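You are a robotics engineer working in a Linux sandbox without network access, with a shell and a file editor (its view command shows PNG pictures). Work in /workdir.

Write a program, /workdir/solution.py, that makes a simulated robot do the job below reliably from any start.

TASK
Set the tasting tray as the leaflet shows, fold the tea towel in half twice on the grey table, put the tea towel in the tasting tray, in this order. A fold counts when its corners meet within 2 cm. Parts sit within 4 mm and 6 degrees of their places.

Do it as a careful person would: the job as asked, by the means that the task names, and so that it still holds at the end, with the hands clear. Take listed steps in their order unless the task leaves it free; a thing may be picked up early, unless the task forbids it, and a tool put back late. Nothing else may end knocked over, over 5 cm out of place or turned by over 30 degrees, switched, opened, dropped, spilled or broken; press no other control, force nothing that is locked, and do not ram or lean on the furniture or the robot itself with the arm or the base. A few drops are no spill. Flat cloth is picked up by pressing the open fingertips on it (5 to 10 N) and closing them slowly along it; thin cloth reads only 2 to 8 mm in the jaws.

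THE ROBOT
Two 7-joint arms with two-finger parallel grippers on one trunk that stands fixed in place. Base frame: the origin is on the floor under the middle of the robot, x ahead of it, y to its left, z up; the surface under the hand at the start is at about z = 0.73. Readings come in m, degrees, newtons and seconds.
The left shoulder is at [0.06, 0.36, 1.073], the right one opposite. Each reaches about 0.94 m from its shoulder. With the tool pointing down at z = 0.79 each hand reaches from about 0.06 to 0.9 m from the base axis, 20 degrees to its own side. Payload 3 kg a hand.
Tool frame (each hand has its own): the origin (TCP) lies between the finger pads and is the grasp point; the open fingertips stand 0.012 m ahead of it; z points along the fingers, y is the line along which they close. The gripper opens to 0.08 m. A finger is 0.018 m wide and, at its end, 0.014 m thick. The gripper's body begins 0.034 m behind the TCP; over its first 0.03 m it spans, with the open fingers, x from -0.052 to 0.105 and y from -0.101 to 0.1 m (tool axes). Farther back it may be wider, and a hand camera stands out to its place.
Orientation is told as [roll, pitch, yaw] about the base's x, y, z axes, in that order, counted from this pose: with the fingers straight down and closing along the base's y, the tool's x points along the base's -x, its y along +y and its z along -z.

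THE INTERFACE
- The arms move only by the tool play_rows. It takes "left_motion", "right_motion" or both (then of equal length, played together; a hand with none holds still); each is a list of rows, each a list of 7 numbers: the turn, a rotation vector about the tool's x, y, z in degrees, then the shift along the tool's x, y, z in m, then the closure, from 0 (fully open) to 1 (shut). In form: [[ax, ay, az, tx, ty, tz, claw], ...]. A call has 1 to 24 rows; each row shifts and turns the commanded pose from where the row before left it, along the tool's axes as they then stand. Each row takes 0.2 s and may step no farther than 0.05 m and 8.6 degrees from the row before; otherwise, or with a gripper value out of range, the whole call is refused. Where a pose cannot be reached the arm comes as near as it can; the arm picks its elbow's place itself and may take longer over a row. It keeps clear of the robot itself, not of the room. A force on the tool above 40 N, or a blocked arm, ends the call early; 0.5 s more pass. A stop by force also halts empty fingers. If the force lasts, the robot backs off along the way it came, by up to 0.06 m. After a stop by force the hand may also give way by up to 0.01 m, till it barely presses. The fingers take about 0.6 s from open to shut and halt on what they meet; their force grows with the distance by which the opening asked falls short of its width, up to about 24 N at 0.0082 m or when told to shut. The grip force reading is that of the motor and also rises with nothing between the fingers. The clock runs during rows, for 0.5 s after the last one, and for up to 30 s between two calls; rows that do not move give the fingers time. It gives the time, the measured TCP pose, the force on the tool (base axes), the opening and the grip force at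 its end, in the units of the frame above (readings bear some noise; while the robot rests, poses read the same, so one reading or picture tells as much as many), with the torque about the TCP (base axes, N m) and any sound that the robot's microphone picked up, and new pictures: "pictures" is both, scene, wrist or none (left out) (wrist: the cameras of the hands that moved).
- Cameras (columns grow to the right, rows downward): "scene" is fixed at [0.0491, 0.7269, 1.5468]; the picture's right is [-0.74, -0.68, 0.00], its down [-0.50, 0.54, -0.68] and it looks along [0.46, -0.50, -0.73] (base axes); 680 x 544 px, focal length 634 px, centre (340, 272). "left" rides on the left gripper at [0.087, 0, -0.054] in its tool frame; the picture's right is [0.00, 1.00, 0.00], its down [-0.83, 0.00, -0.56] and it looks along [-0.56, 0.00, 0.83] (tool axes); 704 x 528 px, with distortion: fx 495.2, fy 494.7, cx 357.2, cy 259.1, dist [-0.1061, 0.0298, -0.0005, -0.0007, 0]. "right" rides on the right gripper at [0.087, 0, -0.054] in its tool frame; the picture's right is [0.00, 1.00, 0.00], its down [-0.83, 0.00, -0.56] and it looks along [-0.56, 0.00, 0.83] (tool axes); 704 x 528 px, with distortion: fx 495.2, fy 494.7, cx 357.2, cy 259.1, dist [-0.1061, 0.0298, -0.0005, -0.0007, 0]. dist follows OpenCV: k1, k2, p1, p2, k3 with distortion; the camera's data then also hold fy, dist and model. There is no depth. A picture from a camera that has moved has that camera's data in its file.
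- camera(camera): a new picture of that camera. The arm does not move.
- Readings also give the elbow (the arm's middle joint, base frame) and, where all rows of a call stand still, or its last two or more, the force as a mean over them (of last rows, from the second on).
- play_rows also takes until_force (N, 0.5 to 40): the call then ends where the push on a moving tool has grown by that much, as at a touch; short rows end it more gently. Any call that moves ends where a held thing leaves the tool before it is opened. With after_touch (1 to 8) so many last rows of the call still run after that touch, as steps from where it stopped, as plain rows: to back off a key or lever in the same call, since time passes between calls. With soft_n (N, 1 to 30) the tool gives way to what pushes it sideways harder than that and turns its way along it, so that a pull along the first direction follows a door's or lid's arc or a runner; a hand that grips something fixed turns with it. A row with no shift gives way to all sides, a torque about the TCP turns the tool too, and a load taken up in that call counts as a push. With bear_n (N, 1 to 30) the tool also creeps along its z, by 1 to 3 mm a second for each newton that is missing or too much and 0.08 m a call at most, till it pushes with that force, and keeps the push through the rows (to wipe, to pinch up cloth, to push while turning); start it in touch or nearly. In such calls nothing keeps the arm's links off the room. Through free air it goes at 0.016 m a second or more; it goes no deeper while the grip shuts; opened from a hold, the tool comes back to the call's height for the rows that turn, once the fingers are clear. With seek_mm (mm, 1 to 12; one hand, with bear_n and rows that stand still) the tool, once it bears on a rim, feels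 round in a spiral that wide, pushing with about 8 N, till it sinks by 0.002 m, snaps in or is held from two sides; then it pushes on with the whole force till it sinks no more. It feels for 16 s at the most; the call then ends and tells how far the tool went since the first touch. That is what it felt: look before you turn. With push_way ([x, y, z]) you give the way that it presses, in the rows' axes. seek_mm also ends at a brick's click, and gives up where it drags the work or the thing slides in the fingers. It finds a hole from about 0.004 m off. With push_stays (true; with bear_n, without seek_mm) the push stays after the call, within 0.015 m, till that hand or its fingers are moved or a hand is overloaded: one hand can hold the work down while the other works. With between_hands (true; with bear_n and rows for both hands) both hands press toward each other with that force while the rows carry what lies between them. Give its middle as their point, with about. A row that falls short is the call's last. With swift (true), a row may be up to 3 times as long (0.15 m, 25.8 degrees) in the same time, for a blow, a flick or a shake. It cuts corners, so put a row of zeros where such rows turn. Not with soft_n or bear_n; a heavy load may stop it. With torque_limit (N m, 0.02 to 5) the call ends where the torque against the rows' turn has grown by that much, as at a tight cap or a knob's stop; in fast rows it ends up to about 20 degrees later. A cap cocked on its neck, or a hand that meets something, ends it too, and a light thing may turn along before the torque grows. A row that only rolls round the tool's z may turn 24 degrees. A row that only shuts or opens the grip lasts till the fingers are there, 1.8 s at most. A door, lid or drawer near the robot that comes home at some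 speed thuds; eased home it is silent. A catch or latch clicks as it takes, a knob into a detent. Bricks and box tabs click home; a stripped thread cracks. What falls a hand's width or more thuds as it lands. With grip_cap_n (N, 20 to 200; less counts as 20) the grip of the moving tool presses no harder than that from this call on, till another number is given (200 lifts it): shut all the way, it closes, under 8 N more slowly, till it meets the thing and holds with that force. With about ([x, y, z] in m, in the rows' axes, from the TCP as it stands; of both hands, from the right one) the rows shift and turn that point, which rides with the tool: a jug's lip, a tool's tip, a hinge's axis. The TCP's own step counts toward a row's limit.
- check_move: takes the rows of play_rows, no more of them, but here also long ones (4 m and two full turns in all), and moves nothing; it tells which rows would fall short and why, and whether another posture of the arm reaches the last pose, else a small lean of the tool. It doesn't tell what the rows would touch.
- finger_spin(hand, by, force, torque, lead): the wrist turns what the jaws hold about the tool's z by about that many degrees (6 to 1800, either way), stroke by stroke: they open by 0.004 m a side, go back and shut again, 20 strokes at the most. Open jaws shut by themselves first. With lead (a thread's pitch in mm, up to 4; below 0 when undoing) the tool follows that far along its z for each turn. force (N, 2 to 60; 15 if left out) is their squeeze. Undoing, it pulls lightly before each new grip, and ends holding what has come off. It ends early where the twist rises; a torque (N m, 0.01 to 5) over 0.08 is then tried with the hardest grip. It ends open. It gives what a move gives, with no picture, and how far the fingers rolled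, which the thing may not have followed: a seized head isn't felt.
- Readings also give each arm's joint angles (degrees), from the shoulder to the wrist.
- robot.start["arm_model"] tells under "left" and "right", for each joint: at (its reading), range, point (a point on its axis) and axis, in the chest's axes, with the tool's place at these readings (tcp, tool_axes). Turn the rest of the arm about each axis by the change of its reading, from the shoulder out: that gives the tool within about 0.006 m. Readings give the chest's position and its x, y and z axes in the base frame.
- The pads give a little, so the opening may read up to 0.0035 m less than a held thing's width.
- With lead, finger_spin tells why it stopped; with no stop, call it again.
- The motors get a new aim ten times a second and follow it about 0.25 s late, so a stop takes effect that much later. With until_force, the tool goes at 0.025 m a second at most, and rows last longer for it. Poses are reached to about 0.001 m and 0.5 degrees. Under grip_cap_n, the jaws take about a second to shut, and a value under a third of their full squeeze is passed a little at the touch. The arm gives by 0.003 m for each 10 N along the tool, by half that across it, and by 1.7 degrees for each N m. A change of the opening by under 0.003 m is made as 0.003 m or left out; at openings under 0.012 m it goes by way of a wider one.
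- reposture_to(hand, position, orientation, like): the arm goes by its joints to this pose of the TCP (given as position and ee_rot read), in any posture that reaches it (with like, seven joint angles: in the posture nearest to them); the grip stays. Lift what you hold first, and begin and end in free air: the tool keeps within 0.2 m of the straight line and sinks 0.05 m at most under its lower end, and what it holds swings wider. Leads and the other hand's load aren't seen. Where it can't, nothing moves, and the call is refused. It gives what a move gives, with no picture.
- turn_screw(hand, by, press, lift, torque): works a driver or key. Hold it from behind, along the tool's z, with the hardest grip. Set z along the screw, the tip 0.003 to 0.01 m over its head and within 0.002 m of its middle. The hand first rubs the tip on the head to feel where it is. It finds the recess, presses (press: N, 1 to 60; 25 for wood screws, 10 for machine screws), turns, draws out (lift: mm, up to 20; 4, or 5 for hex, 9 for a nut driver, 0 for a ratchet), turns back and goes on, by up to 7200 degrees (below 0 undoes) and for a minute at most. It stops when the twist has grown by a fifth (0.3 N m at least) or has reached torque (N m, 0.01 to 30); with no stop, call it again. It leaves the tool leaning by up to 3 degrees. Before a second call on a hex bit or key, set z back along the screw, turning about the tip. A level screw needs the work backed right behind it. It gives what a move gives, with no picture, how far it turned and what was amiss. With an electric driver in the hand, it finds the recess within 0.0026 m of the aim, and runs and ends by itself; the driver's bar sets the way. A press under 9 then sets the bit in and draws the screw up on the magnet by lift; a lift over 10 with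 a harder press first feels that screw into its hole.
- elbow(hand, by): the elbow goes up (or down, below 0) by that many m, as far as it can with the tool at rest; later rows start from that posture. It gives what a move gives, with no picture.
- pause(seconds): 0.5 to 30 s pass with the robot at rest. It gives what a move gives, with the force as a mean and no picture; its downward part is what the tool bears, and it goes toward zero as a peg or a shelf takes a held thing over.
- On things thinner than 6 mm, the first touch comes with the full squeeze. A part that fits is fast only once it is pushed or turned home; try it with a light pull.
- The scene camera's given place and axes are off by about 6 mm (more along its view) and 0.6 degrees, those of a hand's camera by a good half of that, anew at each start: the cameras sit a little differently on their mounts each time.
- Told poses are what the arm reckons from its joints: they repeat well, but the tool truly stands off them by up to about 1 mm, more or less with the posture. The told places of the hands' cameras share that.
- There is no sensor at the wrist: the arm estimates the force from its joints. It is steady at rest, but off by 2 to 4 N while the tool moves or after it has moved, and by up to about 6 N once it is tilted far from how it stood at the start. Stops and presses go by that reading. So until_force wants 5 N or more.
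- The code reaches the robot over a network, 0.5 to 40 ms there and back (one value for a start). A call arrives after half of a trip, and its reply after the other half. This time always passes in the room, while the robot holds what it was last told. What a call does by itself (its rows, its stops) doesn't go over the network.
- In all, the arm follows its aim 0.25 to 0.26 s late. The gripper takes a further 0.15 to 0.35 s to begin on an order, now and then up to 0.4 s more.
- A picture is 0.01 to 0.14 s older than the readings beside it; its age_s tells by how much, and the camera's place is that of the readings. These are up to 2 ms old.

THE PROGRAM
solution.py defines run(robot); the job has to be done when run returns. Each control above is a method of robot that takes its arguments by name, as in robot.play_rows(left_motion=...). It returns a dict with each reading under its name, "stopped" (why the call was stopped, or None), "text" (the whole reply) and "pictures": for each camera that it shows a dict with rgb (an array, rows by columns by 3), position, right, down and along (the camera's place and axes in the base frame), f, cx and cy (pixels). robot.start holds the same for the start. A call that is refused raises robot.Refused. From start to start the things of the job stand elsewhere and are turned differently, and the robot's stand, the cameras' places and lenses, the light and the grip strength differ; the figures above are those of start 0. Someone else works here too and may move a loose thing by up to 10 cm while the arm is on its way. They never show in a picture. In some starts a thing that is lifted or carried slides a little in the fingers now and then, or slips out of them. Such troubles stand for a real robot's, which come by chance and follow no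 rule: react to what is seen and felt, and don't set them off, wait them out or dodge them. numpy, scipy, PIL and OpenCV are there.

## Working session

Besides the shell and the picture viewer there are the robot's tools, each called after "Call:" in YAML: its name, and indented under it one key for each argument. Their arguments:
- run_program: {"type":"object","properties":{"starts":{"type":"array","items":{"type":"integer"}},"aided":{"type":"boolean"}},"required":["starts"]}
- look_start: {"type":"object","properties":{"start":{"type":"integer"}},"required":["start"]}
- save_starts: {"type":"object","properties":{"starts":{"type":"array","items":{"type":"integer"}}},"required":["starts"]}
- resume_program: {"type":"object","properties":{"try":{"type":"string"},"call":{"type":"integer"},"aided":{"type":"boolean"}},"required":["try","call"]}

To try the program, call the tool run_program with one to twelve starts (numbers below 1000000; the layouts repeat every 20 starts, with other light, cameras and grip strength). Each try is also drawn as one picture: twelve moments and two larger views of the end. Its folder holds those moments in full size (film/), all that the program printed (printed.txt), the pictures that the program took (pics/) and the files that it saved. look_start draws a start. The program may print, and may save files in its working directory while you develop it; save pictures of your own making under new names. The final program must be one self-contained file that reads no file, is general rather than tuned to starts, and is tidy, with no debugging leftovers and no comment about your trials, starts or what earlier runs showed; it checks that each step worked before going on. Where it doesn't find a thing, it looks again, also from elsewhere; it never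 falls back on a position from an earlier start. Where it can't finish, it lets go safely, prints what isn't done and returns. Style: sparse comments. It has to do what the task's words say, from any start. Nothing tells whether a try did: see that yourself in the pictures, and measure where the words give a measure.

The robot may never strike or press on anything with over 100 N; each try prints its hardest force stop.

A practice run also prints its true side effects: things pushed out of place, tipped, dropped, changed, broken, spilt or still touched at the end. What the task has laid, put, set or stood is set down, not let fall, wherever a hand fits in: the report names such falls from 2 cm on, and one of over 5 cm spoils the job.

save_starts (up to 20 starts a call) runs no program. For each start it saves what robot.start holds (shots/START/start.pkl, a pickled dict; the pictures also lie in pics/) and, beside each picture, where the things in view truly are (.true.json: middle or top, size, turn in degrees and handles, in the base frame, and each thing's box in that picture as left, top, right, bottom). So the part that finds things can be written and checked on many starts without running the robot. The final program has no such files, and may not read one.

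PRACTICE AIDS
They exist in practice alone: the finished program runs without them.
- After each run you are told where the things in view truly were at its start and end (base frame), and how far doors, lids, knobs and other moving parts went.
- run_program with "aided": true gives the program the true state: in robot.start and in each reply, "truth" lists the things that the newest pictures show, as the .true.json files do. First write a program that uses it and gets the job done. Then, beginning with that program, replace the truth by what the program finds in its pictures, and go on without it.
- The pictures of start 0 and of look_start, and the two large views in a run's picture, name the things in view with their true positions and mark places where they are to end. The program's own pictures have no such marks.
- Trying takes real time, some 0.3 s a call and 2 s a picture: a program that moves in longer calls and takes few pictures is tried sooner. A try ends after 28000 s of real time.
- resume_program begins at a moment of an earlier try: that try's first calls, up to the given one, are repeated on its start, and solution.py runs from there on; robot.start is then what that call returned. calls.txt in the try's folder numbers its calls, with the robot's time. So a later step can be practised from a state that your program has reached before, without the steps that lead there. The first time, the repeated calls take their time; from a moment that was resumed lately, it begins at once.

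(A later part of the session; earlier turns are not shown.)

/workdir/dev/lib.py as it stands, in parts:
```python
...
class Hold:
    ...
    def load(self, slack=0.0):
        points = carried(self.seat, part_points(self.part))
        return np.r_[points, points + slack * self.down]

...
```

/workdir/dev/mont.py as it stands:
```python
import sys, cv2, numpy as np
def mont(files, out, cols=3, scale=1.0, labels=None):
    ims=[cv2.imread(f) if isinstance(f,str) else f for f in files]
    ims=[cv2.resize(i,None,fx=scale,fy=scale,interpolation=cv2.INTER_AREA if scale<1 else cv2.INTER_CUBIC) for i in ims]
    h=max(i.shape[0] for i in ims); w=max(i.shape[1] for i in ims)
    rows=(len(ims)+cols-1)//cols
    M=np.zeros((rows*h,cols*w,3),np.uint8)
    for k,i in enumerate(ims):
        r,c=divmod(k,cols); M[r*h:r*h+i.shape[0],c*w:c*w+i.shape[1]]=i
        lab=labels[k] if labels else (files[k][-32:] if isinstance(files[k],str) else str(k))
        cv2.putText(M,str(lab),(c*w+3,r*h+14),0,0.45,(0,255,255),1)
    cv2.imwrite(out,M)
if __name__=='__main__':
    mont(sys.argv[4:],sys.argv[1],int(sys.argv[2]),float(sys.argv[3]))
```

```bash
cd /workdir; cat src/40_tray.py
```

```text
# ---------------------------------------------------------------- setting the tray

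SEARCH = [np.zeros(2)] + [r * way(a) for r, first in ((0.0016, 0), (0.003, 30)) for a in range(first, 360, 60)]


def part_points(part):
    return outline([(h, part.radius) for h in (0, part.height / 2, part.height)], count=12)[0]


def grasp_pose(part, foot, yaw, lean):
    """The tool's pose with its pads on the upper end of the part."""
    axes = tool(yaw, lean)
    height = part.tips + 0.012 * np.cos(np.radians(lean)) + 0.008 * abs(np.sin(np.radians(lean)))
    middle = min(height - 0.003, (part.tips + part.height) / 2)
    return foot + UP * middle + axes[:, 2] * (height - middle) / axes[2, 2], axes


class Hold:
    """Where a part sits in the fingers. Its edges, as seen right after gripping, tell if it slides or swings."""

    def __init__(self, part, hand, view, foot):
        self.part, self.hand = part, hand
        self.points, self.tangents = outline(part.face + part.sides, heading(view.place - foot), 55, 60)
        self.down = -view.hand[2, :3]
        self.seat = np.linalg.inv(view.hand) @ frame(foot, np.eye(3))
        self.seat[1, 3] = 0
        nudges = [frame([x, y, 0], np.eye(3)) @ self.seat for x, y in block((-0.003, 0.003), (-0.003, 0.003), (0, 0), 0.0004)[:, :2]]
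        sharpness = self.profiles(view, nudges)[..., 4:9].max(-1).mean(-1)
        self.seat[1, 3] = nudges[sharpness.argmax()][1, 3]
        self.first, self.slide = self.seat, 0.0
        self.edges = self.profiles(view, [self.seat])[0]
        self.edges -= self.edges.mean(-1, keepdims=True)

    def profiles(self, view, seats):
        """For each seat and each circle of the part, the mean edge strength across it."""
        poses = view.hand @ np.array(seats)
        uv, ahead = (view.project(p @ poses[:, :3, :3].transpose(0, 2, 1) + poses[:, None, :3, 3])
                     for p in (self.points, self.points + 0.0005 * self.tangents))
        normal = (ahead - uv)[..., ::-1] * [1, -1] / (np.linalg.norm(ahead - uv, axis=-1, keepdims=True) + 1e-9)
        across = sample(view.log, uv[:, :, None] + normal[:, :, None] * np.linspace(-8.5, 8.5, 14)[:, None])
        slope = np.linalg.norm(np.diff(across, axis=2), axis=-1)
        return (slope / (slope + 0.06)).reshape(len(seats), len(self.part.face + self.part.sides), -1, 13).mean(2)

    def moved(self, slide, swing):
        return frame(slide * self.down, Rotation.from_euler("y", swing, degrees=True).as_matrix()) @ self.first

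    def best(self, view, slides, swings, circles):
        trials = [(slide, swing) for slide in slides for swing in swings]
        now, then = self.profiles(view, [self.moved(*t) for t in trials])[:, :circles], self.edges[:circles]
        now -= now.mean(-1, keepdims=True)
        power = (then ** 2).sum()
        match = (now * then).sum((1, 2)) / np.sqrt(power * np.maximum((now ** 2).sum((1, 2)), 0.5 * power))
        return float(match.max()), trials[match.argmax()]

    def update(self, view):
        """Follow a slide by the upper circles, as the foot may be hidden; returns whether the part hangs straight."""
        upper = sum(height > 0.005 for height, _ in self.part.face + self.part.sides)
        still = self.best(view, self.slide + np.array([-0.0003, 0, 0.0003]), [0], upper)[0]
        slid, (slide, _) = self.best(view, np.arange(-0.01, 0.02, 0.0003), [0], upper)
        note("   hold", round(still, 2), round(slid, 2), round(slide * 1e3, 1))
        if max(still, slid) < 0.6:
            swung, motion = self.best(view, np.arange(-0.003, 0.012, 0.0006), np.arange(-30, 30.1, 1.2), None)
            note("   swung", round(swung, 2), round(motion[0] * 1e3, 1), round(motion[1], 1))
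            if swung > 0.8:
                self.seat = self.moved(*motion)
                return abs(motion[1]) < 3
        if slid > still + 0.15:
            self.slide = slide
        self.seat = self.moved(self.slide, 0)
        return max(still, slid) > 0.4

    def load(self, slack=0.0):
        points = carried(self.seat, part_points(self.part))
        return np.r_[points, points + slack * self.down]

    def pose_for(self, foot, yaw):
        """The tool's pose that stands the part upright on this point."""
        upright = self.seat[:3, :3].T
        axes = spin(yaw - heading(upright[:, 1]) + 90) @ upright
        return foot - axes @ self.seat[:3, 3], axes

    def mask(self, view):
        corners = view.project(carried(view.hand, self.load() * 1.05), True)
        cv2.fillConvexPoly(view.free, cv2.convexHull(corners.astype(np.int32)), 0)


class TraySetter:
    def __init__(self, bench):
        self.bench, self.arms = bench, bench.arms
        self.hold = None

    def goal(self, part):
        return at(self.bench.tray.pocket(part.pocket), part.seat)

    def survey(self, wanted):
        """Look over the table until the wanted part is found."""
        bench = self.bench
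        spots = [(0.12, 0.27), (0.08, 0.33), (0.14, 0.05), (0.1, 0.48), (0.0, 0.2), (0.22, 0.25), (0.1, -0.15)]
        views = []
        bench.loose.pop(wanted, None)
        for k, spot in enumerate(spots):
            views.append(bench.look_at("right", at(bench.tray.spot(*spot)), 0.5, 12 * (k % 2), 30 - 18 * (k % 2)))
            bench.note_borders(views[-1])
            self.note_parts(views)
            missing = [p for p in LEAFLET_ORDER if bench.foot_of(p) is None]
            if bench.leaflet and wanted not in missing and (not missing or k >= 3):
                return
        if wanted not in bench.loose:
            raise Trouble(f"the {wanted.name} was not found")

    def note_parts(self, views):
        bench = self.bench
        grid = Grid(bench.tray.row - [0.2, 0.3], bench.tray.row + [0.42, 0.7], 0.001)
        taken = [bench.foot_of(p) for p in bench.seated]
        found = {}
        for part in LEAFLET_ORDER:
            if part in bench.seated:
                continue
            for score, xy in spot_part(views[-1], part, grid, count=4):
                if score > (0.55 if part.colour in (is_grey, is_green) else 0.3) and all(dist(xy, t) > 0.028 for t in taken):
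                    if part.colour is is_grey and CUP not in bench.seated:
                        score = self.agreement(views, part, xy)
                    found[part] = max(found.get(part, (0.35, None)), (score, xy), key=lambda f: f[0])
        bench.loose.update({part: at(xy) for part, (_, xy) in found.items() if xy is not None})
        note("  parts", {p.name: (round(s, 2), None if xy is None else xy.round(3).tolist()) for p, (s, xy) in found.items()})

    @staticmethod
    def agreement(views, part, xy):
        """Cup and basket have the same rim. It coincides between views only at its true height, and the cup's is white."""
        feet = [(view, fit_part(view, part, at(xy))) for view in views if view.sees(at(xy, part.height))]
        feet = [(view, foot) for view, foot in feet if foot is not None and dist(foot, xy) < 0.02]
        if len(feet) < 2 or (min(whiteness(view, part, foot) for view, foot in feet) > 0.27) != (part is CUP):
            return 0.0
        return float(ramp(np.median([dist(foot, xy) for _, foot in feet[:-1]]), 0.006, 0.001))

    def inspect(self, part, foot):
        """Where the part stands near this place, seen aslant and from above, and whether it stands level."""
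        views = [self.bench.look_at("right", foot + UP * part.height, 0.19, 0, pitch) for pitch in (0, 34)]
        foot = locate(views, part, foot)
        note("  inspect", part.name, None if foot is None else (((foot - self.goal(part)) * 1e3).round(1), [round(fit_level(v, part.face, foot)[1], 2) for v in views]), self.arms.robot.truth[TRUE[part.name]]["tilt"])
        return foot, foot is not None and fit_level(views[0], part.face, foot, give=0.003)[1] > 0.72

    def stance(self, hand, part, foot, lean, width, without):
        """The best turn of the hand at this place: (cost, yaw)."""
        body, options = hand_points(width), []
        for yaw in range(-100, 101, 10):
            point, axes = grasp_pose(part, foot, yaw, lean)
            gap = self.bench.room(body @ axes.T + point, without)
            effort = max(strain(hand, point, axes), strain(hand, point + 0.07 * UP, axes))
            options.append((ramp(gap, 0.016, 0.004) + 10 * ramp(gap, 0.004, -0.02) + effort ** 2
                            + 10 * ramp(effort, 0.85, 1.2) + abs(yaw) / 300, yaw))
        return min(options)

    def plan(self, hand, part, goal):
        """(cost, lean, yaw to take it, yaw to put it down); the lean stays, so the part stays upright."""
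        foot, options = self.bench.loose[part], []
        stack = [part, part.under, part.under and part.under.under]
        for lean in (0, 10, -10, 18, -18, 26):
            take = self.stance(hand, part, foot, lean, min(part.grip + 0.022, 0.08), stack if foot[2] > TABLE + 0.02 else [part])
            put = self.stance(hand, part, goal, lean, part.grip + 0.012, stack)
            options.append((take[0] + put[0] + abs(lean) / 40, lean, take[1], put[1]))
        return min(options)

    def take(self, hand, part, lean, yaw):
        bench, arms = self.bench, self.arms
        arms.opening[hand] = min(part.grip + 0.022, 0.08)
        place = bench.loose[part]
        point, axes = grasp_pose(part, place, yaw, lean)
        bench.travel(hand, point + 0.075 * UP, axes, margin=0.02)
        view = arms.look(hand)
        foot = fit_part(view, part, place)
        if foot is None or dist(foot, place) > 0.012:
            raise Trouble(f"the {part.name} is not where it was")
        if part is CUP and whiteness(view, part, foot) < 0.2:
            raise Trouble("this is not the cup")
        point = grasp_pose(part, foot, yaw, lean)[0]
        stopped = arms.move(hand, np.r_[point[:2], foot[2] + part.height + 0.022], axes, 0.025)
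        score, xy = spot_part(arms.look(hand), part, Grid.around(foot, 0.04, 0.0007), foot[2] - TABLE, 1)[0]
        if stopped or score < 0.15 or dist(xy, foot) > 0.005:
            raise Trouble(f"the {part.name} has moved")
        if arms.move(hand, point, axes, 0.005, until_force=12) or arms.settle(hand, point, axes):
            raise Trouble(f"the fingers met something at the {part.name}")
        arms.grip([hand], 0.0)
        hold = Hold(part, hand, arms.look(hand), foot)
        note("  grip", arms.width(hand), (hold.seat[:3, 3] * 1e3).round(1))
        if abs(arms.width(hand) - part.grip) > 0.004:
            raise Trouble(f"the {part.name} is not well in the fingers")
        del bench.loose[part]
        self.hold = hold

    def holding(self):
        return self.hold and abs(self.arms.width(self.hold.hand) - self.hold.part.grip) < 0.005

    def check(self, straight=True):
        if not self.holding():
            raise Trouble(f"the {self.hold.part.name} slipped out")
        view = self.arms.look(self.hold.hand)
        if not self.hold.update(view) and straight:
            raise Trouble(f"the {self.hold.part.name} has turned in the fingers")
        self.hold.mask(view)
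        return view

    def carry(self, foot, yaw):
        hold = self.hold
        self.bench.travel(hold.hand, *hold.pose_for(foot, yaw), hold.load(0.008), margin=0.006, step=0.03)

    def sight(self, view, part):
        """The middle of the opening that the part goes into."""
        tray = self.bench.tray
        if part.under:
            foot = fit_part(view, part.under, self.goal(part.under))
        else:
            radius = POCKETS[part.pocket][1]
            grid = Grid.around(tray.pocket(part.pocket), radius + 0.016, 0.0007)
            rgb, valid = view.chart(grid, DECK)
            (score, index), = peaks(ring_score(edge_field(np.log(rgb + 8), valid, 0.8), [radius], grid.cell), 1, 1)
            foot, share = fit_level(view, [(DECK, radius)], at(grid.xy(index)))
            foot = foot if score > 0.25 and share > 0.5 else None
        if foot is None:
            raise Trouble(f"the place for the {part.name} was not seen")
        note("  sight", ((foot[:2] - tray.pocket(part.pocket)) * 1e3).round(1))
        tray.row = tray.row + foot[:2] - tray.pocket(part.pocket)
        return foot[:2]

    def insert(self, xy, yaw):
        """Try the aim, then a ring round it, until the part sinks in."""
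        arms, hold = self.arms, self.hold
        part, hand = hold.part, hold.hand
        self.bench.travel(hand, *hold.pose_for(at(xy, part.entry + 0.014), yaw), hold.load(), margin=0.002, step=0.025)
        for offset in SEARCH:
            self.check()
            above, axes = hold.pose_for(at(xy + offset, part.entry + 0.003), yaw)
            if arms.settle(hand, above, axes, 0.01):
                break
            free = arms.force(hand)[2]
            arms.move(hand, above - 0.007 * UP, axes, 0.0025)
            note("  probe", (offset * 1e3).round(1), round((above[2] - arms.point(hand)[2] - 0.003) * 1e3, 1), arms.force(hand))
            if above[2] - arms.point(hand)[2] > 0.0053 and arms.force(hand)[2] - free < 7:
                home = np.r_[arms.point(hand)[:2], above[2] - 0.003 - part.entry + part.seat]
                if arms.point(hand)[2] > home[2] + 0.008:
                    arms.move(hand, home + 0.004 * UP, axes, 0.005, until_force=12)
                arms.move(hand, home, axes, 0.002, until_force=9)
                note("  home", round((arms.point(hand)[2] - home[2]) * 1e3, 1), arms.force(hand))
                slide = hold.slide
                self.check(straight=False)
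                if arms.point(hand)[2] - (hold.slide - slide) < home[2] + min(0.009, part.entry - part.seat - 0.002):
                    return
            arms.move(hand, np.r_[arms.point(hand)[:2], above[2] + 0.002], axes, 0.008)
        raise Trouble(f"the {part.name} does not go in")

    def release(self):
        hand, self.hold = self.hold.hand, None
        self.arms.grip([hand], min(self.arms.width(hand) + 0.012, 0.08))
        self.arms.shift([hand], 0.05 * UP, 0.02)

    def free_spot(self, hand):
        """Bare table beside the tray, in easy reach."""
        bench = self.bench
        spots = [at(bench.tray.spot(ahead, left)) for ahead in np.arange(0, 0.25, 0.03) for left in np.arange(0.17, 0.34, 0.03)]
        return max(spots, key=lambda p: min(bench.room(p[None]), 0.07)
                   - 0.05 * max(strain(h, p + 0.06 * UP, tool()) for h in {hand, "right"}))

    def put_down(self, spot, yaw):
        hold = self.hold
        self.arms.shift([hold.hand], 0.015 * UP, 0.015)
        self.carry(spot + 0.016 * UP, yaw)
        self.check(straight=False)
        self.arms.move(hold.hand, *hold.pose_for(spot + 0.006 * UP, yaw), step=0.003, until_force=9)
        self.arms.move(hold.hand, *hold.pose_for(spot - 0.002 * UP, yaw), step=0.003, until_force=9)
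        self.bench.loose[hold.part] = spot
        self.release()

    def set_part(self, part):
        bench = self.bench
        cost, lean, take_yaw, put_yaw = self.plan("right", part, self.goal(part))
        note(" plan", part.name, round(cost, 2), lean, take_yaw, put_yaw)
        if cost > 3:
            spot = self.free_spot("left")
            other = self.plan("left", part, spot)
            if other[0] < cost - 1:
                bench.park("right")
                self.take("left", part, *other[1:3])
                self.put_down(spot, other[3])
                bench.park("left")
                return
        self.take("right", part, lean, take_yaw)
        aside = way(put_yaw) * (2 * part.radius - 0.005)
        self.arms.shift(["right"], 0.016 * UP, 0.008)
        self.carry(at(self.goal(part)[:2] + aside, max(part.entry + 0.018, WALL + 0.016)), put_yaw)
        self.insert(self.sight(self.check(), part), put_yaw)
        self.release()
        bench.loose[part] = self.goal(part)

    def recover(self):
        """Set down what is held, get the hands clear and find the tray again."""
        bench, arms = self.bench, self.arms
        if self.holding():
            hand = self.hold.hand
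            try:
                self.put_down(self.free_spot(hand), heading(arms.axes(hand)[:, 1]) - 90)
            except Trouble:
                if self.holding():
                    raise
        if self.hold:
            point, goal = arms.point(self.hold.hand), self.goal(self.hold.part)
            bench.loose[self.hold.part], self.hold = goal if dist(point, goal) < 0.03 else at(point), None
        for hand in HANDS:
            if arms.point(hand)[2] < TABLE + 0.16:
                arms.grip([hand], min(arms.width(hand) + 0.012, 0.08))
                arms.shift([hand], 0.08 * UP, 0.02)
        bench.park("left")
        bench.find_tray()

    def find(self, part):
        """Bring the part's place up to date; returns whether it sits where it belongs."""
        bench = self.bench
        for surveyed in (False, True):
            if part in bench.loose and bench.tray.gap(bench.loose[part]) < 0:
                foot, level = self.inspect(part, bench.loose[part])
                if foot is not None:
                    bench.loose[part] = foot
                    return level and dist(foot, self.goal(part)) < 0.006 and abs(foot[2] - self.goal(part)[2]) < 0.004
            if not surveyed:
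                self.survey(part)
        return False

    def recheck(self):
        """Whatever no longer shows in its place counts as loose again."""
        bench = self.bench
        view = bench.find_tray()
        for part in (CUP_LID, TIMER, CADDY_LID):
            foot = fit_part(view, part, self.goal(part))
            if foot is None or dist(foot, self.goal(part)) > 0.005:
                bench.seated.remove(part)
                bench.loose[part] = self.goal(part)

    def run(self):
        bench = self.bench
        for rechecks in range(3):
            for part in LEAFLET_ORDER:
                for _ in range(8):
                    try:
                        if part in bench.seated:
                            break
                        if self.find(part):
                            del bench.loose[part]
                            bench.seated.append(part)
                        else:
                            self.set_part(part)
                    except Trouble as trouble:
                        note("TROUBLE", trouble, self.arms.robot.truth.get(TRUE[part.name]))
                        self.recover()
                if part not in bench.seated:
                    raise Trouble(f"the {part.name} could not be set")
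            if rechecks < 2:
                self.recheck()
            if not bench.loose:
                return
```

```bash
cd /workdir; cat dev/xc.py dev/x1.py dev/m.py dev/dbg.py dev/r1.py dev/load.py dev/t5.py dev/res.sh dev/ed.py; head -c 1500 dev/states.py; tail -30 dev/states.py | cut -c1-250
```

```text
def touch(A, h, p, R, press=0.0012):
    A.move(h, at(p, 0.024), R, 0.02)
    A.move(h, at(p, 0.006), R, 0.002, until_force=8)
    z = A.point(h)[2]
    A.move(h, A.point(h) - press * UP, R)
    note("touch", h, round((z - TABLE) * 1e3, 1), A.point(h), A.force(h))
def pinch(b, h, p, R, opening=0.035, rows=2, pics=False, press=0.0012):
    A = b.arms
    A.opening[h] = opening
    b.travel(h, at(p, 0.07), R)
    touch(A, h, p, R, press)
    if pics: A.look(h)
    A.grip([h], 0.0, rows)
    w = A.width(h)
    A.shift([h], 0.02 * UP, 0.004)
    if pics: A.look(h)
    note("pinch", h, w, A.width(h))
def drag(A, ends, run, low=0.02, step=0.03):
    return A.follow({h: [(at(A.point(h)[:2] + run, low), R)] for h, R in ends.items()}, step)
def stretch(A, h="left"):
    o = "right" if h == "left" else "left"
    d = unit(A.point(h) - A.point(o))
    s = A.move(h, A.point(o) + d * 0.5, step=0.005, until_force=6)
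    L = np.linalg.norm(A.point(h) - A.point(o))
    note("stretch", round(L, 4), A.force(h), A.force(o), A.width(h), A.width(o), s)
    return L
def gaps(c):
    d = lambda i, j: ((c[i] - c[j]) * 1e3).round().astype(int).tolist()
    note("   gaps 1-0", d(1, 0), "2-3", d(2, 3), "0-3", d(0, 3), "1-2", d(1, 2))
X, Y = np.array([1., 0, 0]), np.array([0, 1., 0])
def pinch2(b, ps, Rs, opening, rows=2, press=0.0022, pics=False):
    A = b.arms
    for h in ps:
        A.opening[h] = opening
        b.travel(h, at(ps[h], 0.05), Rs[h])
    for h in ps: touch(A, h, ps[h], Rs[h], press)
    A.grip(list(ps), 0.0, rows)
    w = [A.width(h) for h in ps]
    A.shift(list(ps), 0.02 * UP, 0.005)
    if pics: [A.look(h) for h in ps]
    note("pinch2", w, [A.width(h) for h in ps])
    return min(A.width(h) for h in ps) > 0.001
def flip(A, goal, ends, top, low=0.022):
    A.follow({h: [(at((goal[h] + A.point(h)) / 2, top), ends[h]), (at(goal[h], low), ends[h])] for h in goal}, 0.02)
def let_go(A, hands, fwd, opening=0.02, run=0.04):
    A.grip(hands, opening)
    A.shift(hands, fwd * run + 0.002 * UP, 0.01); A.shift(hands, 0.06 * UP, 0.02)
def unpinch(A, hands, opening, z=0.0125):
    A.follow({h: [(at(A.point(h), z), A.axes(h))] for h in hands}, 0.004)
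    note("unpinch", [A.force(h)[2] for h in hands])
    A.grip(hands, opening, 3); A.shift(hands, 0.06 * UP, 0.02)
def packet(b):
    b.look_at("left", at(towel(b).mean(0) * 0.3 + 0.7 * np.array(b.arms.robot.truth["tea towel"]["centre"])), 0.35); c = towel(b); gaps(c)
    note("SPREAD", round(max(np.linalg.norm(p - q) for p in c for q in c) * 1e3), round(max(dist(p, q) for p in c for q in c) * 1e3))
def spread(b, tag):
    c = towel(b)
    note(tag, "SPREAD", round(max(np.linalg.norm(p - q) for p in c for q in c) * 1e3), round(max(dist(p, q) for p in c for q in c) * 1e3), ((c[[3, 0, 1]] - c[2]) * 1e3).round().astype(int).tolist())
    return c
def run(robot):
    b = restore(robot, "012_start10"); A = b.arms
    c = spread(b, "start"); h = "right"
    b.park("left")
    p = np.array([0.667 - INSET, -0.187 + 0.025])
    if not pinch2(b, {h: p}, {h: tool(0)}, 0.065, 4, 0.003, pics=True): return
    spread(b, "pinched")
    A.move(h, at(p + [0, 0.17], 0.2), step=0.02)
    A.move(h, at(p + [0, 0.17], 0.29), step=0.02); spread(b, "hang")
    R = tool(90); side = 0.07 - INSET
    A.move(h, at(b.tray.spot(0.14, side), 0.29), R, 0.02); A.move(h, at(b.tray.spot(0.085, side), 0.21), R, 0.02); spread(b, "over"); A.look(h)
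    A.move(h, at(b.tray.spot(0.262, side), 0.034), R, 0.015); spread(b, "laid"); A.look(h)
    A.move(h, at(b.tray.spot(0.262, side), 0.012), R, 0.002, until_force=8); A.shift([h], -0.002 * UP); note(A.point(h), A.force(h))
    A.grip([h], 0.06, 4); A.look(h); spread(b, "open"); A.shift([h], 0.06 * UP)
    b.look_at(h, at(b.tray.spot(0.17, 0)), 0.35); spread(b, "end")
INSET=0.04


import time as _time, pickle as _pickle
_log = open("log.txt", "w", buffering=1)
_trace = open("trace.txt", "w", buffering=1)
_t0 = _time.time()
_n = [0, 0.0]
np.set_printoptions(suppress=True, linewidth=200, legacy="1.25")
def note(*a):
    print("%4.0f %4.0f #%d" % (_time.time() - _t0, _n[1], _n[0]), *a, file=_log)
class Traced:
    def __init__(self, robot):
        self._r = robot; self.start = robot.start; self.Refused = robot.Refused; self.truth = {}
        self._see(robot.start)
        try: _pickle.dump(Arms(robot).lens, open("lens.pkl", "wb"))
        except Exception: pass
    def _see(self, r):
        for t in r.get("truth") or []:
            if "centre" in t or t["name"] not in self.truth: self.truth[t["name"]] = t
    def __getattr__(self, name):
        f = getattr(self._r, name)
        def g(**k):
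            r = f(**k); _n[0] += 1; self.last = r; _n[1] = r.get("time", _n[1]); self._see(r)
            s = "#%d %.1f %s " % (_n[0], _n[1], name)
            for h in ("left", "right"):
                if h + "_motion" in k:
                    m = np.array(k[h + "_motion"])
                    s += "%s[%d %s c%.2f] p%s r%s f%s w%.4f g%.0f " % (h[0].upper(), len(m), (m[:, 3:6].sum(0) * 1e3).round(1), m[-1, 6], np.array(r[h + "_position"]), np.array(r[h + "_ee_rot"]), np.array(r[h + "_contact_force"]), r[h + "_gripper_width"], r[h + "_grip_force"])
            s += str({a: b for a, b in k.items() if "motion" not in a and a != "pictures"}) + " " + str(r.get("stopped") or "")
            extra = [l for l in r.get("text", "").splitlines() if l.strip() and not l.startswith(("left_", "right_", "time", "chest", "stopped", "right joints", "left joints"))]
            print(s, *([] if name == "camera" else extra), file=_trace)
            return r
        return g
TRUE = dict(zip([p.name for p in LEAFLET_ORDER], ['tasting cup', 'infuser basket', 'cup lid', 'sand timer', 'leaf caddy', 'caddy lid']))
def run(robot):
    bench = Bench(Traced(robot))
    try:
        bench.park("left")
        bench.calibrate_right()
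        setter = TraySetter(bench)
        setter.survey(CUP)
        bench.calibrate_left()
        setter.run()
        view = bench.find_tray()
        bench.park("right")
        note("DONE", bench.near_edge, bench.leaflet)
        _pickle.dump((bench.tray.row, bench.tray.yaw, bench.near_edge, bench.leaflet, bench.arms.mount, _n[0]), open("state.pkl", "wb"))
    except Trouble as t:
        note("GAVE UP", t)
import sys,os,re,json,cv2,numpy as np
sys.path.insert(0,'/workdir/dev')
from lib import *
from mont import mont
np.set_printoptions(precision=1,suppress=True,linewidth=220)
def nums(s): return np.array([float(x) for x in s.replace(',',' ').split()])
class Shot:
    def view(s):
        j=json.load(open(s.file[:-4]+'.json')); j['rgb']=cv2.imread(s.file)[...,::-1]
        v=View(j,s.lens,s.w,s.mount); v.tcp=v.hand[:3,3]; v.axes=v.hand[:3,:3]; return v
def load(run):
    d=f'/workdir/runs/{run}'
    fs=[f for f in sorted(os.listdir(d+'/pics'),key=lambda f:int(f.split('_')[0])) if f.endswith('.png') and not f.startswith('000')]
    mount={h:np.zeros(6) for h in HANDS}
    log=open(d+'/log.txt').read().splitlines()
    for l in log:
        m=re.search(r'mount (\w+) \[([^]]*)\]',l)
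        if m: mount[m[1]]=nums(m[2])*1e-3
    last={}; out={}
    fs=fs[-sum(' camera {' in l for l in open(d+'/trace.txt')):]
    import pickle
    k=int(run.split('start')[1])
    if os.path.exists(d+'/lens.pkl'): lens=pickle.load(open(d+'/lens.pkl','rb'))
    else:
        class R: start=pickle.load(open(f'/workdir/shots/{k}/start.pkl','rb'))
        lens=Arms(R).lens
    for l in open(d+'/trace.txt'):
        for m in re.finditer(r'([LR])\[\d+ \[[^]]*\] c[\d.]+\] p\[([^]]*)\] r\[([^]]*)\] f\[[^]]*\] w([\d.]+)',l):
            last['left' if m[1]=='L' else 'right']=(nums(m[2]),nums(m[3]),float(m[4]))
        m=re.match(r"#(\d+) [\d.]+ camera \{'camera': '(\w+)'",l)
        if m:
            s=Shot(); s.file=f'{d}/pics/{fs.pop(0)}'; s.hand=m[2]
            if m[2] in last:
                s.p,s.r,s.w=last[m[2]]; s.mount=mount[m[2]]; s.lens=lens[m[2]]; out[int(m[1])]=s
    return out,log
import sys; sys.path.insert(0,'/workdir/dev')
from load import *
run=sys.argv[1]; S,log=load(run)
ks=[int(k) for k in sys.argv[2].split(',')] if len(sys.argv)>2 else [max(S)]
cell=float(sys.argv[3]) if len(sys.argv)>3 else .0006
out=[]
for k in ks:
    v=S[k].view()
    c=v.place+v.pose()[1][:,2]*(v.place[2]-TABLE)/-v.pose()[1][2,2]
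    g=Grid(c[:2]-[.22,.3],c[:2]+[.22,.3],cell)
    rgb,ok=v.chart(g,.002); im=np.ascontiguousarray((rgb*ok[...,None]).astype(np.uint8)[...,::-1])
    tl=[l for l in log if 'TOWEL' in l]
    near=min(tl,key=lambda l:abs(int(re.search(r'#(\d+)',l)[1])-k-.6))
    cs=np.array(eval(re.search(r'\[\[.*\]\]',near)[0]))
    for n,p in enumerate(cs):
        q=v.place+(p-v.place)*(TABLE+.002-v.place[2])/(p[2]-v.place[2])
        i,j=g.index(q).round().astype(int); cv2.circle(im,(int(j),int(i)),4,(0,0,255),1); cv2.putText(im,str(n),(int(j)+5,int(i)),0,.5,(0,0,255))
    out.append(im)
mont(out,'/workdir/view/a.png',min(len(out),2 if cell<.001 else 3),1,ks)
#!/bin/bash
# res.sh N [pattern]: log of newest run and its last N pictures
cd /workdir; r=$(ls runs | tail -n 1); grep -v "mount\|TOWEL\|touch" runs/$r/log.txt | cut -c1-120; tail -n 1 runs/$r/calls.txt
python3 dev/mont.py view/a.png 4 0.5 $(ls runs/$r/pics/*${2:-t}.png | sort -t/ -k4 -n | tail -n $1)
def sub(f,a,b):
    s=open(f).read(); assert s.count(a)>=1,(f,a); open(f,'w').write(s.replace(a,b,1))
def cut(f,a,b,new):
    s=open(f).read(); i=s.index(a); j=len(s) if b is None else s.index(b,i); open(f,'w').write(s[:i]+new+s[j:])
H='/workdir/src/00_head.py'; V='/workdir/src/10_view.py'; T='/workdir/src/40_tray.py'; A='/workdir/src/30_arms.py'; P='/workdir/src/20_parts.py'
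C='/workdir/src/50_cloth.py'; W='/workdir/src/60_towel.py'
STATES = {'011_start0': ([0.5100313563477294, -0.26285266461778567], -0.5, (0.4159999999999999, -1.86019653227127e-15), (0.8220000000000001, -1.86019653227127e-15), {'left': [-0.003261188939259531, 0.00285963612042636, -0.002844721929785366, -0.0023162159363691783, 0.009591174156343576, -0.004599524731855078], 'right': [-0.00191248591566773, -0.002165307504243239, -0.0012184008409108753, -0.005666539872513668, -0.0007243819038590323, 0.007738717166474275]}), '011_start15': ([0.5078149221031981, -0.4150703826550076], -0.5, (0.4139999999999999, -1.86019653227127e-15), (0.817, -1.86019653227127e-15), {'left': [0.0005778820592767123, -0.00016056140067688952, -0.0045821259759739235, -0.002095701463906083, 0.0013790859028580097, -0.0018262511498027974], 'right': [0.005161601620345782, -0.0026784039517816897, -0.004043537058285124, -0.003542714606557061, -0.0002909184774156341, -0.006279298234261668]}), '011_start17': ([0.5095116890740923, -0.4650715683238421], 0.5, (0.4159999999999999, -1.86019653227127e-15), (0.806, 0.006981430430494594), {'left': [0.004861236759324052, 0.002945755005576188, -0.00393277550171315, -0.0015915843093395944, 0.0025089537056301203, -0.0010524960985551983], 'right': [-0.001322823685977044, 0.0007937021635506661, 0.004203221753621981, 0.00151711560035713, -0.00105808018019147, 0.004715392037040286]}), '011_start2': ([0.45790198855680314, -0.41302284759110497], 0.0, (0.365, -1.86019653227127e-15), (0.7690000000000001, -0.07694580648362694), {'left': [0.001STATES = {'011_start0': ([0.5100313563477294, -0.26285266461778567], -0.5, (0.4159999999999999, -1.86019653227127e-15), (0.8220000000000001, -1.86019653227127e-15), {'left': [-0.003261188939259531, 0.00285963612042636, -0.002844721929785366,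 -0.00231
def restore(robot, run):
    robot = Traced(robot)
    if not all(h in (robot.start.get("pictures") or {}) for h in HANDS):
        robot.start = dict(robot.start, pictures={h: robot.camera(camera=h)["pictures"][h] for h in HANDS})
    bench = Bench(robot)
    _pickle.dump(bench.arms.lens, open("lens.pkl", "wb"))
    row, yaw, bench.near_edge, bench.leaflet, mount = STATES[run]
    bench.tray, bench.seated = Tray(np.array(row), yaw), list(LEAFLET_ORDER)
    for h in HANDS:
        bench.arms.mount[h][:] = mount[h]
        note("mount", h, np.round(bench.arms.mount[h] * 1e3, 1))
    return bench
def towel(bench, shot=True):
    if shot: bench.arms.robot.camera(camera="scene")
    t = bench.arms.robot.truth["tea towel"]
    c = np.array(t["own_corners"])
    note("  TOWEL", c.round(3).tolist(), t["lies_open"], {k: v for k, v in t.items() if k not in ("name", "own_corners", "lies_open", "corners", "box", "centre")})
    return c
```

View /workdir/start0/pics/000_scene.png

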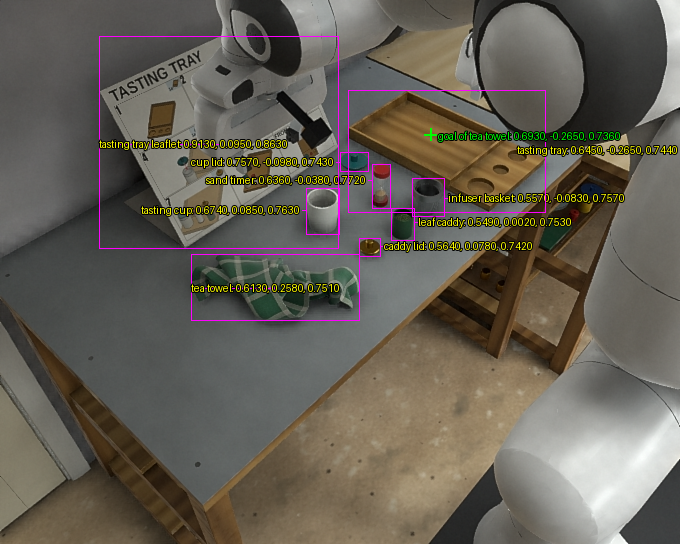

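```bash
cd /workdir; ls shots/0 shots/0/pics; python3 - <<'E'
import json,glob
import numpy as np
np.set_printoptions(precision=3,suppress=True,linewidth=200)
for k in range(20):
    fs=sorted(glob.glob(f'shots/{k}/pics/*.true.json'))
    for f in fs:
        j=json.load(open(f))
        ts=j if isinstance(j,list) else j.get('things',j)
        t=[t for t in ts if t['name']=='tea towel']
        if t:
            t=t[0]
            if k==0: print(t)
            print(k,np.array(t['centre']),t.get('size'),t['lies_open'],np.array(t['own_corners']).ravel())
            break
E
ls runs | tail -50 | tr '\n' ' '; du -sh runs
```

```text
shots/0:
pics
start.pkl

shots/0/pics:
000_left.json
000_left.png
000_left.true.json
000_right.json
000_right.png
000_right.true.json
000_scene.json
000_scene.png
000_scene.true.json
{'name': 'tea towel', 'centre': [0.613, 0.258, 0.751], 'corners': [[0.491, 0.207, 0.733], [0.517, 0.163, 0.745], [0.744, 0.265, 0.733], [0.709, 0.365, 0.731]], 'top_z': 0.791, 'own_corners': [[0.491, 0.207, 0.733], [0.583, 0.197, 0.731], [0.695, 0.37, 0.733], [0.676, 0.229, 0.745]], 'lies_open': 0.19, 'box': [195, -22, 495, 256]}
0 [0.613 0.258 0.751] None 0.19 [0.491 0.207 0.733 0.583 0.197 0.731 0.695 0.37  0.733 0.676 0.229 0.745]
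1 [0.532 0.078 0.75 ] None 0.25 [0.41  0.096 0.734 0.502 0.036 0.731 0.659 0.137 0.732 0.636 0.188 0.731]
2 [0.597 0.173 0.752] None 0.19 [0.471 0.181 0.732 0.557 0.123 0.731 0.762 0.204 0.731 0.654 0.121 0.766]
3 [0.586 0.281 0.752] None 0.19 [0.465 0.27  0.732 0.576 0.24  0.731 0.716 0.368 0.732 0.685 0.277 0.766]
4 [0.524 0.223 0.752] None 0.2 [0.394 0.225 0.731 0.494 0.184 0.731 0.655 0.294 0.733 0.565 0.233 0.769]
5 [0.628 0.234 0.75 ] None 0.22 [0.499 0.234 0.733 0.585 0.181 0.731 0.769 0.285 0.756 0.747 0.312 0.731]
6 [0.635 0.134 0.75 ] None 0.19 [0.513 0.077 0.733 0.615 0.087 0.731 0.696 0.261 0.731 0.69  0.109 0.753]
7 [0.546 0.192 0.752] None 0.18 [0.418 0.19  0.731 0.496 0.143 0.731 0.676 0.262 0.731 0.61  0.242 0.731]
8 [0.55  0.226 0.751] None 0.2 [0.424 0.183 0.732 0.522 0.165 0.731 0.648 0.326 0.731 0.603 0.317 0.731]
9 [0.487 0.257 0.752] None 0.2 [0.349 0.224 0.731 0.447 0.19  0.731 0.59  0.345 0.731 0.565 0.367 0.731]
10 [0.586 0.219 0.749] None 0.2 [0.465 0.155 0.731 0.557 0.153 0.731 0.699 0.324 0.731 0.644 0.186 0.731]
11 [0.442 0.195 0.749] None 0.19 [0.313 0.163 0.731 0.407 0.144 0.731 0.556 0.292 0.731 0.484 0.206 0.755]
12 [0.651 0.269 0.752] None 0.19 [0.529 0.294 0.732 0.607 0.228 0.731 0.789 0.316 0.731 0.696 0.26  0.745]
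13 [0.547 0.088 0.75 ] None 0.19 [0.422 0.097 0.731 0.505 0.045 0.731 0.7   0.125 0.731 0.571 0.022 0.735]
14 [0.591 0.152 0.748] None 0.2 [0.467 0.139 0.732 0.549 0.105 0.731 0.717 0.232 0.731 0.628 0.174 0.763]
15 [0.654 0.114 0.751] None 0.19 [0.528 0.102 0.731 0.632 0.069 0.731 0.788 0.165 0.767 0.716 0.074 0.758]
16 [0.662 0.213 0.751] None 0.22 [0.523 0.188 0.748 0.612 0.166 0.731 0.805 0.265 0.731 0.673 0.159 0.755]
17 [0.658 0.12  0.751] None 0.19 [0.522 0.078 0.731 0.619 0.044 0.731 0.758 0.236 0.731 0.691 0.115 0.773]
18 [0.509 0.208 0.748] None 0.22 [0.379 0.25  0.731 0.438 0.178 0.731 0.663 0.185 0.731 0.559 0.224 0.744]
19 [0.604 0.173 0.75 ] None 0.2 [0.487 0.112 0.731 0.584 0.112 0.731 0.667 0.309 0.731 0.682 0.141 0.735]
010_start0 010_start10 010_start14 010_start15 010_start16 010_start17 010_start19 010_start2 010_start5 010_start6 010_start7 010_start8 011_start0 011_start14 011_start15 011_start17 011_start2 011_start7 012_start1 012_start10 012_start13 012_start14 012_start3 012_start8 013_start10 014_start10 015_start10 016_start10 017_start10 018_start10 019_start10 020_start10 021_start10 022_start10 023_start10 024_start10 025_start10 026_start10 027_start10 028_start10 029_start10 030_start10 031_start10 032_start10 033_start10 034_start10 035_start10 036_start10 037_start10 038_start10 2.2G	runs
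```

```bash
cd /workdir; ls runs/017_start10 runs/023_start10 | head -30; for r in 017 023 030 034; do echo "== $r"; f=$(ls runs/${r}_start10/*.py 2>/dev/null | head -1); [ -n "$f" ] && awk '/^def run\(robot\)/{p=1} p' $f | head -50; done
```

```text
runs/017_start10:
calls.txt
film
film.png
lens.pkl
log.txt
pics
printed.txt
solution.py
trace.txt

runs/023_start10:
calls.txt
film
film.png
lens.pkl
log.txt
pics
printed.txt
solution.py
trace.txt
== 017
def run(robot):
    b = restore(robot, "012_start10"); A = b.arms
    c = towel(b); near = b.near_edge[0]; yc = b.tray.row[1] + 0.33; xm = near + 0.2
    p = c[0] + 0.012 * unit(np.mean(c, 0) - c[0])
    pinch(b, "left", p, tool(25), 0.05)
    A.move("left", at(p, 0.35), step=0.04)
    A.move("left", at((xm, yc - 0.14), 0.51), tool(-90), 0.03); A.wait(1); towel(b)
    drag(A, {"left": tool(-90)}, [0, 0.56], 0.05); c = towel(b)
    b.look_at("right", c[2], 0.3, 45)
    k = 2
    p = c[k] + 0.014 * unit(c[0] - c[k])
    pinch(b, "right", p, tool(90), 0.035, pics=True)
    ym = yc + 0.12
    A.follow({"left": [(at((xm, ym + 0.225), 0.3), tool(-90))], "right": [(at((xm, ym - 0.225), 0.3), tool(90))]}, 0.03)
    A.shift(HANDS, np.array([0.16, 0, -0.04]), 0.03); towel(b)
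    drag(A, {"left": tool(-90), "right": tool(90)}, [-0.31, 0], 0.02); c = towel(b)
    A.grip(["left"], 0.04); A.shift(["left"], 0.08 * UP)
    b.look_at("left", at((xm - 0.03, ym + 0.05)), 0.45); c = towel(b)
    k = 1
    d = unit(c[2] - c[k]) + unit(c[0] - c[k])
    pinch(b, "left", c[k] + 0.016 * unit(d), tool(heading(d)), 0.03, pics=True)
    A.shift(HANDS, 0.1 * UP)
    ends = {"left": tool(-45), "right": tool(45)}
    A.follow({"left": [(at((xm, ym + 0.16), 0.36), tool(-45))], "right": [(at((xm, ym - 0.16), 0.36), tool(45))]}, 0.03)
    stretch(A); towel(b)
== 023
def run(robot):
    b = restore(robot, "012_start10"); A = b.arms
    c = towel(b); near = b.near_edge[0]; yc = b.tray.row[1] + 0.33; xm = near + 0.2
    ym = yc + 0.08
    A.grip(["right"], 0.04); A.shift(["right"], 0.06 * UP, 0.02)
    k = 3
    e, f = unit((c[0] - c[k]) * [1, 1, 0]), unit((c[2] - c[k]) * [1, 1, 0])
    pinch(b, "right", c[k] + 0.013 * e + 0.018 * f, tool(heading(e)), 0.045, pics=True, press=0.0022)
    if A.width("right") < 0.001: return
    A.shift(HANDS, 0.1 * UP)
    ends = {"left": tool(-90), "right": tool(90)}
    A.follow({"left": [(at((xm, ym + 0.19), 0.36), ends["left"])], "right": [(at((xm, ym - 0.19), 0.36), ends["right"])]}, 0.03)
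    L = stretch(A); towel(b); A.look("left"); A.look("right")
    A.shift(["left"], np.array([0, -0.008, 0]))
    A.shift(HANDS, np.array([0.16, 0, -0.06]), 0.03); towel(b)
    drag(A, ends, [-0.32, 0], 0.017); c = towel(b); A.look("left"); A.look("right")
    A.grip(HANDS, 0.04); A.shift(HANDS, 0.08 * UP, 0.02); b.park("right")
    b.look_at("left", at((xm - 0.01, ym + 0.0)), 0.47); c = towel(b)
== 030
def run(robot):
    b = restore(robot, "012_start10"); A = b.arms
    c = towel(b); near = b.near_edge[0]; yc = b.tray.row[1] + 0.33
    ends = {"left": tool(-90), "right": tool(90)}
    if not pinch2(b, {"left": c[0] + 0.016 * X - 0.015 * Y, "right": c[3] + 0.015 * X + 0.015 * Y}, ends, 0.05, 3, pics=True): return
    c = towel(b); note("in hand", ((c[0] - A.point("left")) * 1e3).round(), ((c[3] - A.point("right")) * 1e3).round())
    goal = {"left": c[1] - 0.032 * X - 0.010 * Y, "right": c[2] - 0.034 * X + 0.010 * Y}
    flip(A, goal, ends, 0.13); gaps(towel(b)); A.look("left"); A.look("right")
    let_go(A, HANDS, X); b.park("right")
    b.look_at("left", at(c.mean(0) + 0.06 * X), 0.47); c = towel(b); gaps(c)
    p = (c[0] + c[1]) / 2 - 0.045 * X - 0.016 * Y
    if not pinch2(b, {"left": p}, {"left": tool(0)}, 0.05, 3, pics=True): return
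    c = towel(b); gaps(c); note("in hand", ((c[0] - A.point("left")) * 1e3).round(), ((c[1] - A.point("left")) * 1e3).round())
    goal = {"left": (c[2] + c[3]) / 2 - 0.045 * X + 0.034 * Y}
    A.move("left", at((goal["left"] + A.point("left")) / 2, 0.2), step=0.02); gaps(towel(b))
    A.move("left", at(goal["left"], 0.028), step=0.02); gaps(towel(b)); A.look("left")
    let_go(A, ["left"], -Y)
    b.look_at("left", at(towel(b).mean(0) + [-0.07, 0.1, 0]), 0.35); gaps(towel(b))
== 034
def run(robot):
    b = restore(robot, "012_start10"); A = b.arms
    c = towel(b); h = "left"
    e = unit((c[0] + c[1] - c[2] - c[3]) * [1, 1, 0]); f = np.cross(e, UP); R = tool(heading(f))
    end, far = (c[0] + c[1]) / 2, (c[2] + c[3]) / 2
    if MODE == "A":
        if not pinch2(b, {h: end - 0.075 * f - 0.016 * e}, {h: R}, 0.05, 3, pics=True): return
        gaps(towel(b))
        flip(A, {h: far - 0.075 * f + 0.03 * e}, {h: R}, 0.2, 0.028); gaps(towel(b)); A.look(h)
        let_go(A, [h], -e)
    if MODE == "G":
        if not pinch2(b, {h: end - 0.008 * f - 0.016 * e}, {h: R}, 0.05, 3, pics=True): return
        c = towel(b); gaps(c); note("in hand", ((c[0] - A.point("left")) * 1e3).round(), ((c[1] - A.point("left")) * 1e3).round())
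        g = far - 0.008 * f + 0.032 * e
        A.follow({h: [(at((end + far) / 2 - 0.07 * f, 0.2), spin(20) @ R), (at(g + 0.06 * e - 0.07 * f, 0.07), spin(20) @ R), (at(g, 0.026), R)]}, 0.02); gaps(towel(b)); A.look(h)
        let_go(A, [h], -e)
    if MODE == "B":
        if not pinch2(b, {h: end - 0.06 * f - 0.05 * e}, {h: R}, 0.06, 3, pics=True): return
        gaps(towel(b))
        top = far - 0.06 * f + 0.3 * e
        A.move(h, at(top, 0.42), step=0.03); gaps(towel(b))
        A.follow({h: [(at(top, 0.39), R), (at(top - 0.23 * e, 0.17), R)]}, 0.02); c = towel(b); gaps(c)
        g = (c[2] + c[3]) / 2 - 0.06 * f - 0.05 * e
        A.move(h, at(g, 0.024), step=0.02); gaps(towel(b)); A.look(h)
        unpinch(A, [h], 0.06, 0.0135)
    packet(b)
```

```bash
cd /workdir; grep -v mount runs/034_start10/log.txt | cut -c1-200 | tail -12; grep -v mount runs/038_start10/log.txt | grep SPREAD | cut -c1-200; for r in 011_start0 011_start15 011_start17 011_start2 011_start7 012_start1 012_start10 012_start13 012_start14 012_start3 012_start8 010_start16; do ls runs/$r/pics/*left.png | sed -n 2p; done > /tmp/l; cat /tmp/l | tr '\n' ' '; python3 dev/mont.py view/a.png 4 0.55 $(cat /tmp/l)
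```

```text
   2    0 #3   TOWEL [[0.645, 0.261, 0.739], [0.644, 0.264, 0.74], [0.673, -0.172, 0.734], [0.661, -0.166, 0.735]] 0.51 {'top_z': 0.746}
   7  372 #7 touch left 14.3 [0.5713 0.2428 0.7443] [-2.2  0.6  6.5]
  19  381 #10 pinch2 [0.0042] [0.0032]
  20  381 #11   TOWEL [[0.63, 0.278, 0.764], [0.625, 0.279, 0.742], [0.67, -0.157, 0.734], [0.658, -0.151, 0.735]] 0.48 {'top_z': 0.773}
  20  381 #11    gaps 1-0 [-5, 1, -22] 2-3 [12, -6, -1] 0-3 [-28, 429, 29] 1-2 [-45, 436, 8]
  31  388 #14   TOWEL [[0.652, -0.116, 0.772], [0.643, -0.106, 0.759], [0.671, -0.163, 0.731], [0.659, -0.159, 0.735]] 0.24 {'top_z': 0.772}
  31  388 #14    gaps 1-0 [-9, 10, -13] 2-3 [12, -4, -4] 0-3 [-7, 43, 37] 1-2 [-28, 57, 28]
  43  396 #19   TOWEL [[0.663, -0.187, 0.734], [0.666, -0.166, 0.736], [0.671, -0.163, 0.731], [0.661, -0.159, 0.733]] 0.26 {'top_z': 0.766}
  45  398 #22   TOWEL [[0.663, -0.187, 0.734], [0.666, -0.166, 0.736], [0.671, -0.163, 0.731], [0.661, -0.159, 0.733]] 0.26 {'top_z': 0.766}
  45  398 #22    gaps 1-0 [3, 21, 2] 2-3 [10, -4, -2] 0-3 [2, -28, 1] 1-2 [-5, -3, 5]
  45  398 #22 SPREAD 28 28
   2    0 #3 start SPREAD 28 28 [[-10, 4, 2], [-8, -24, 3], [-5, -3, 5]]
  28  415 #12 pinched SPREAD 31 13 [[-8, 7, 1], [-8, -6, 12], [-6, 2, 30]]
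  42  419 #15 hang SPREAD 32 13 [[-7, 7, 1], [-7, -6, 13], [-5, 3, 31]]
  58  425 #18 over SPREAD 27 16 [[-9, -6, 0], [6, -11, 11], [2, -9, 25]]
  71  429 #21 laid SPREAD 32 14 [[-6, -8, 4], [7, -12, 14], [2, -11, 30]]
  88  434 #27 open SPREAD 32 31 [[-15, -3, 4], [16, -3, -2], [4, -4, 7]]
  93  438 #31 end SPREAD 26 25 [[-3, -8, 5], [22, -11, 0], [12, -9, 5]]
runs/011_start0/pics/020_left.png runs/011_start15/pics/020_left.png runs/011_start17/pics/023_left.png runs/011_start2/pics/020_left.png runs/011_start7/pics/026_left.png runs/012_start1/pics/020_left.png runs/012_start10/pics/020_left.png runs/012_start13/pics/020_left.png runs/012_start14/pics/022_left.png runs/012_start3/pics/020_left.png runs/012_start8/pics/020_left.png runs/010_start16/pics/020_left.png 
```

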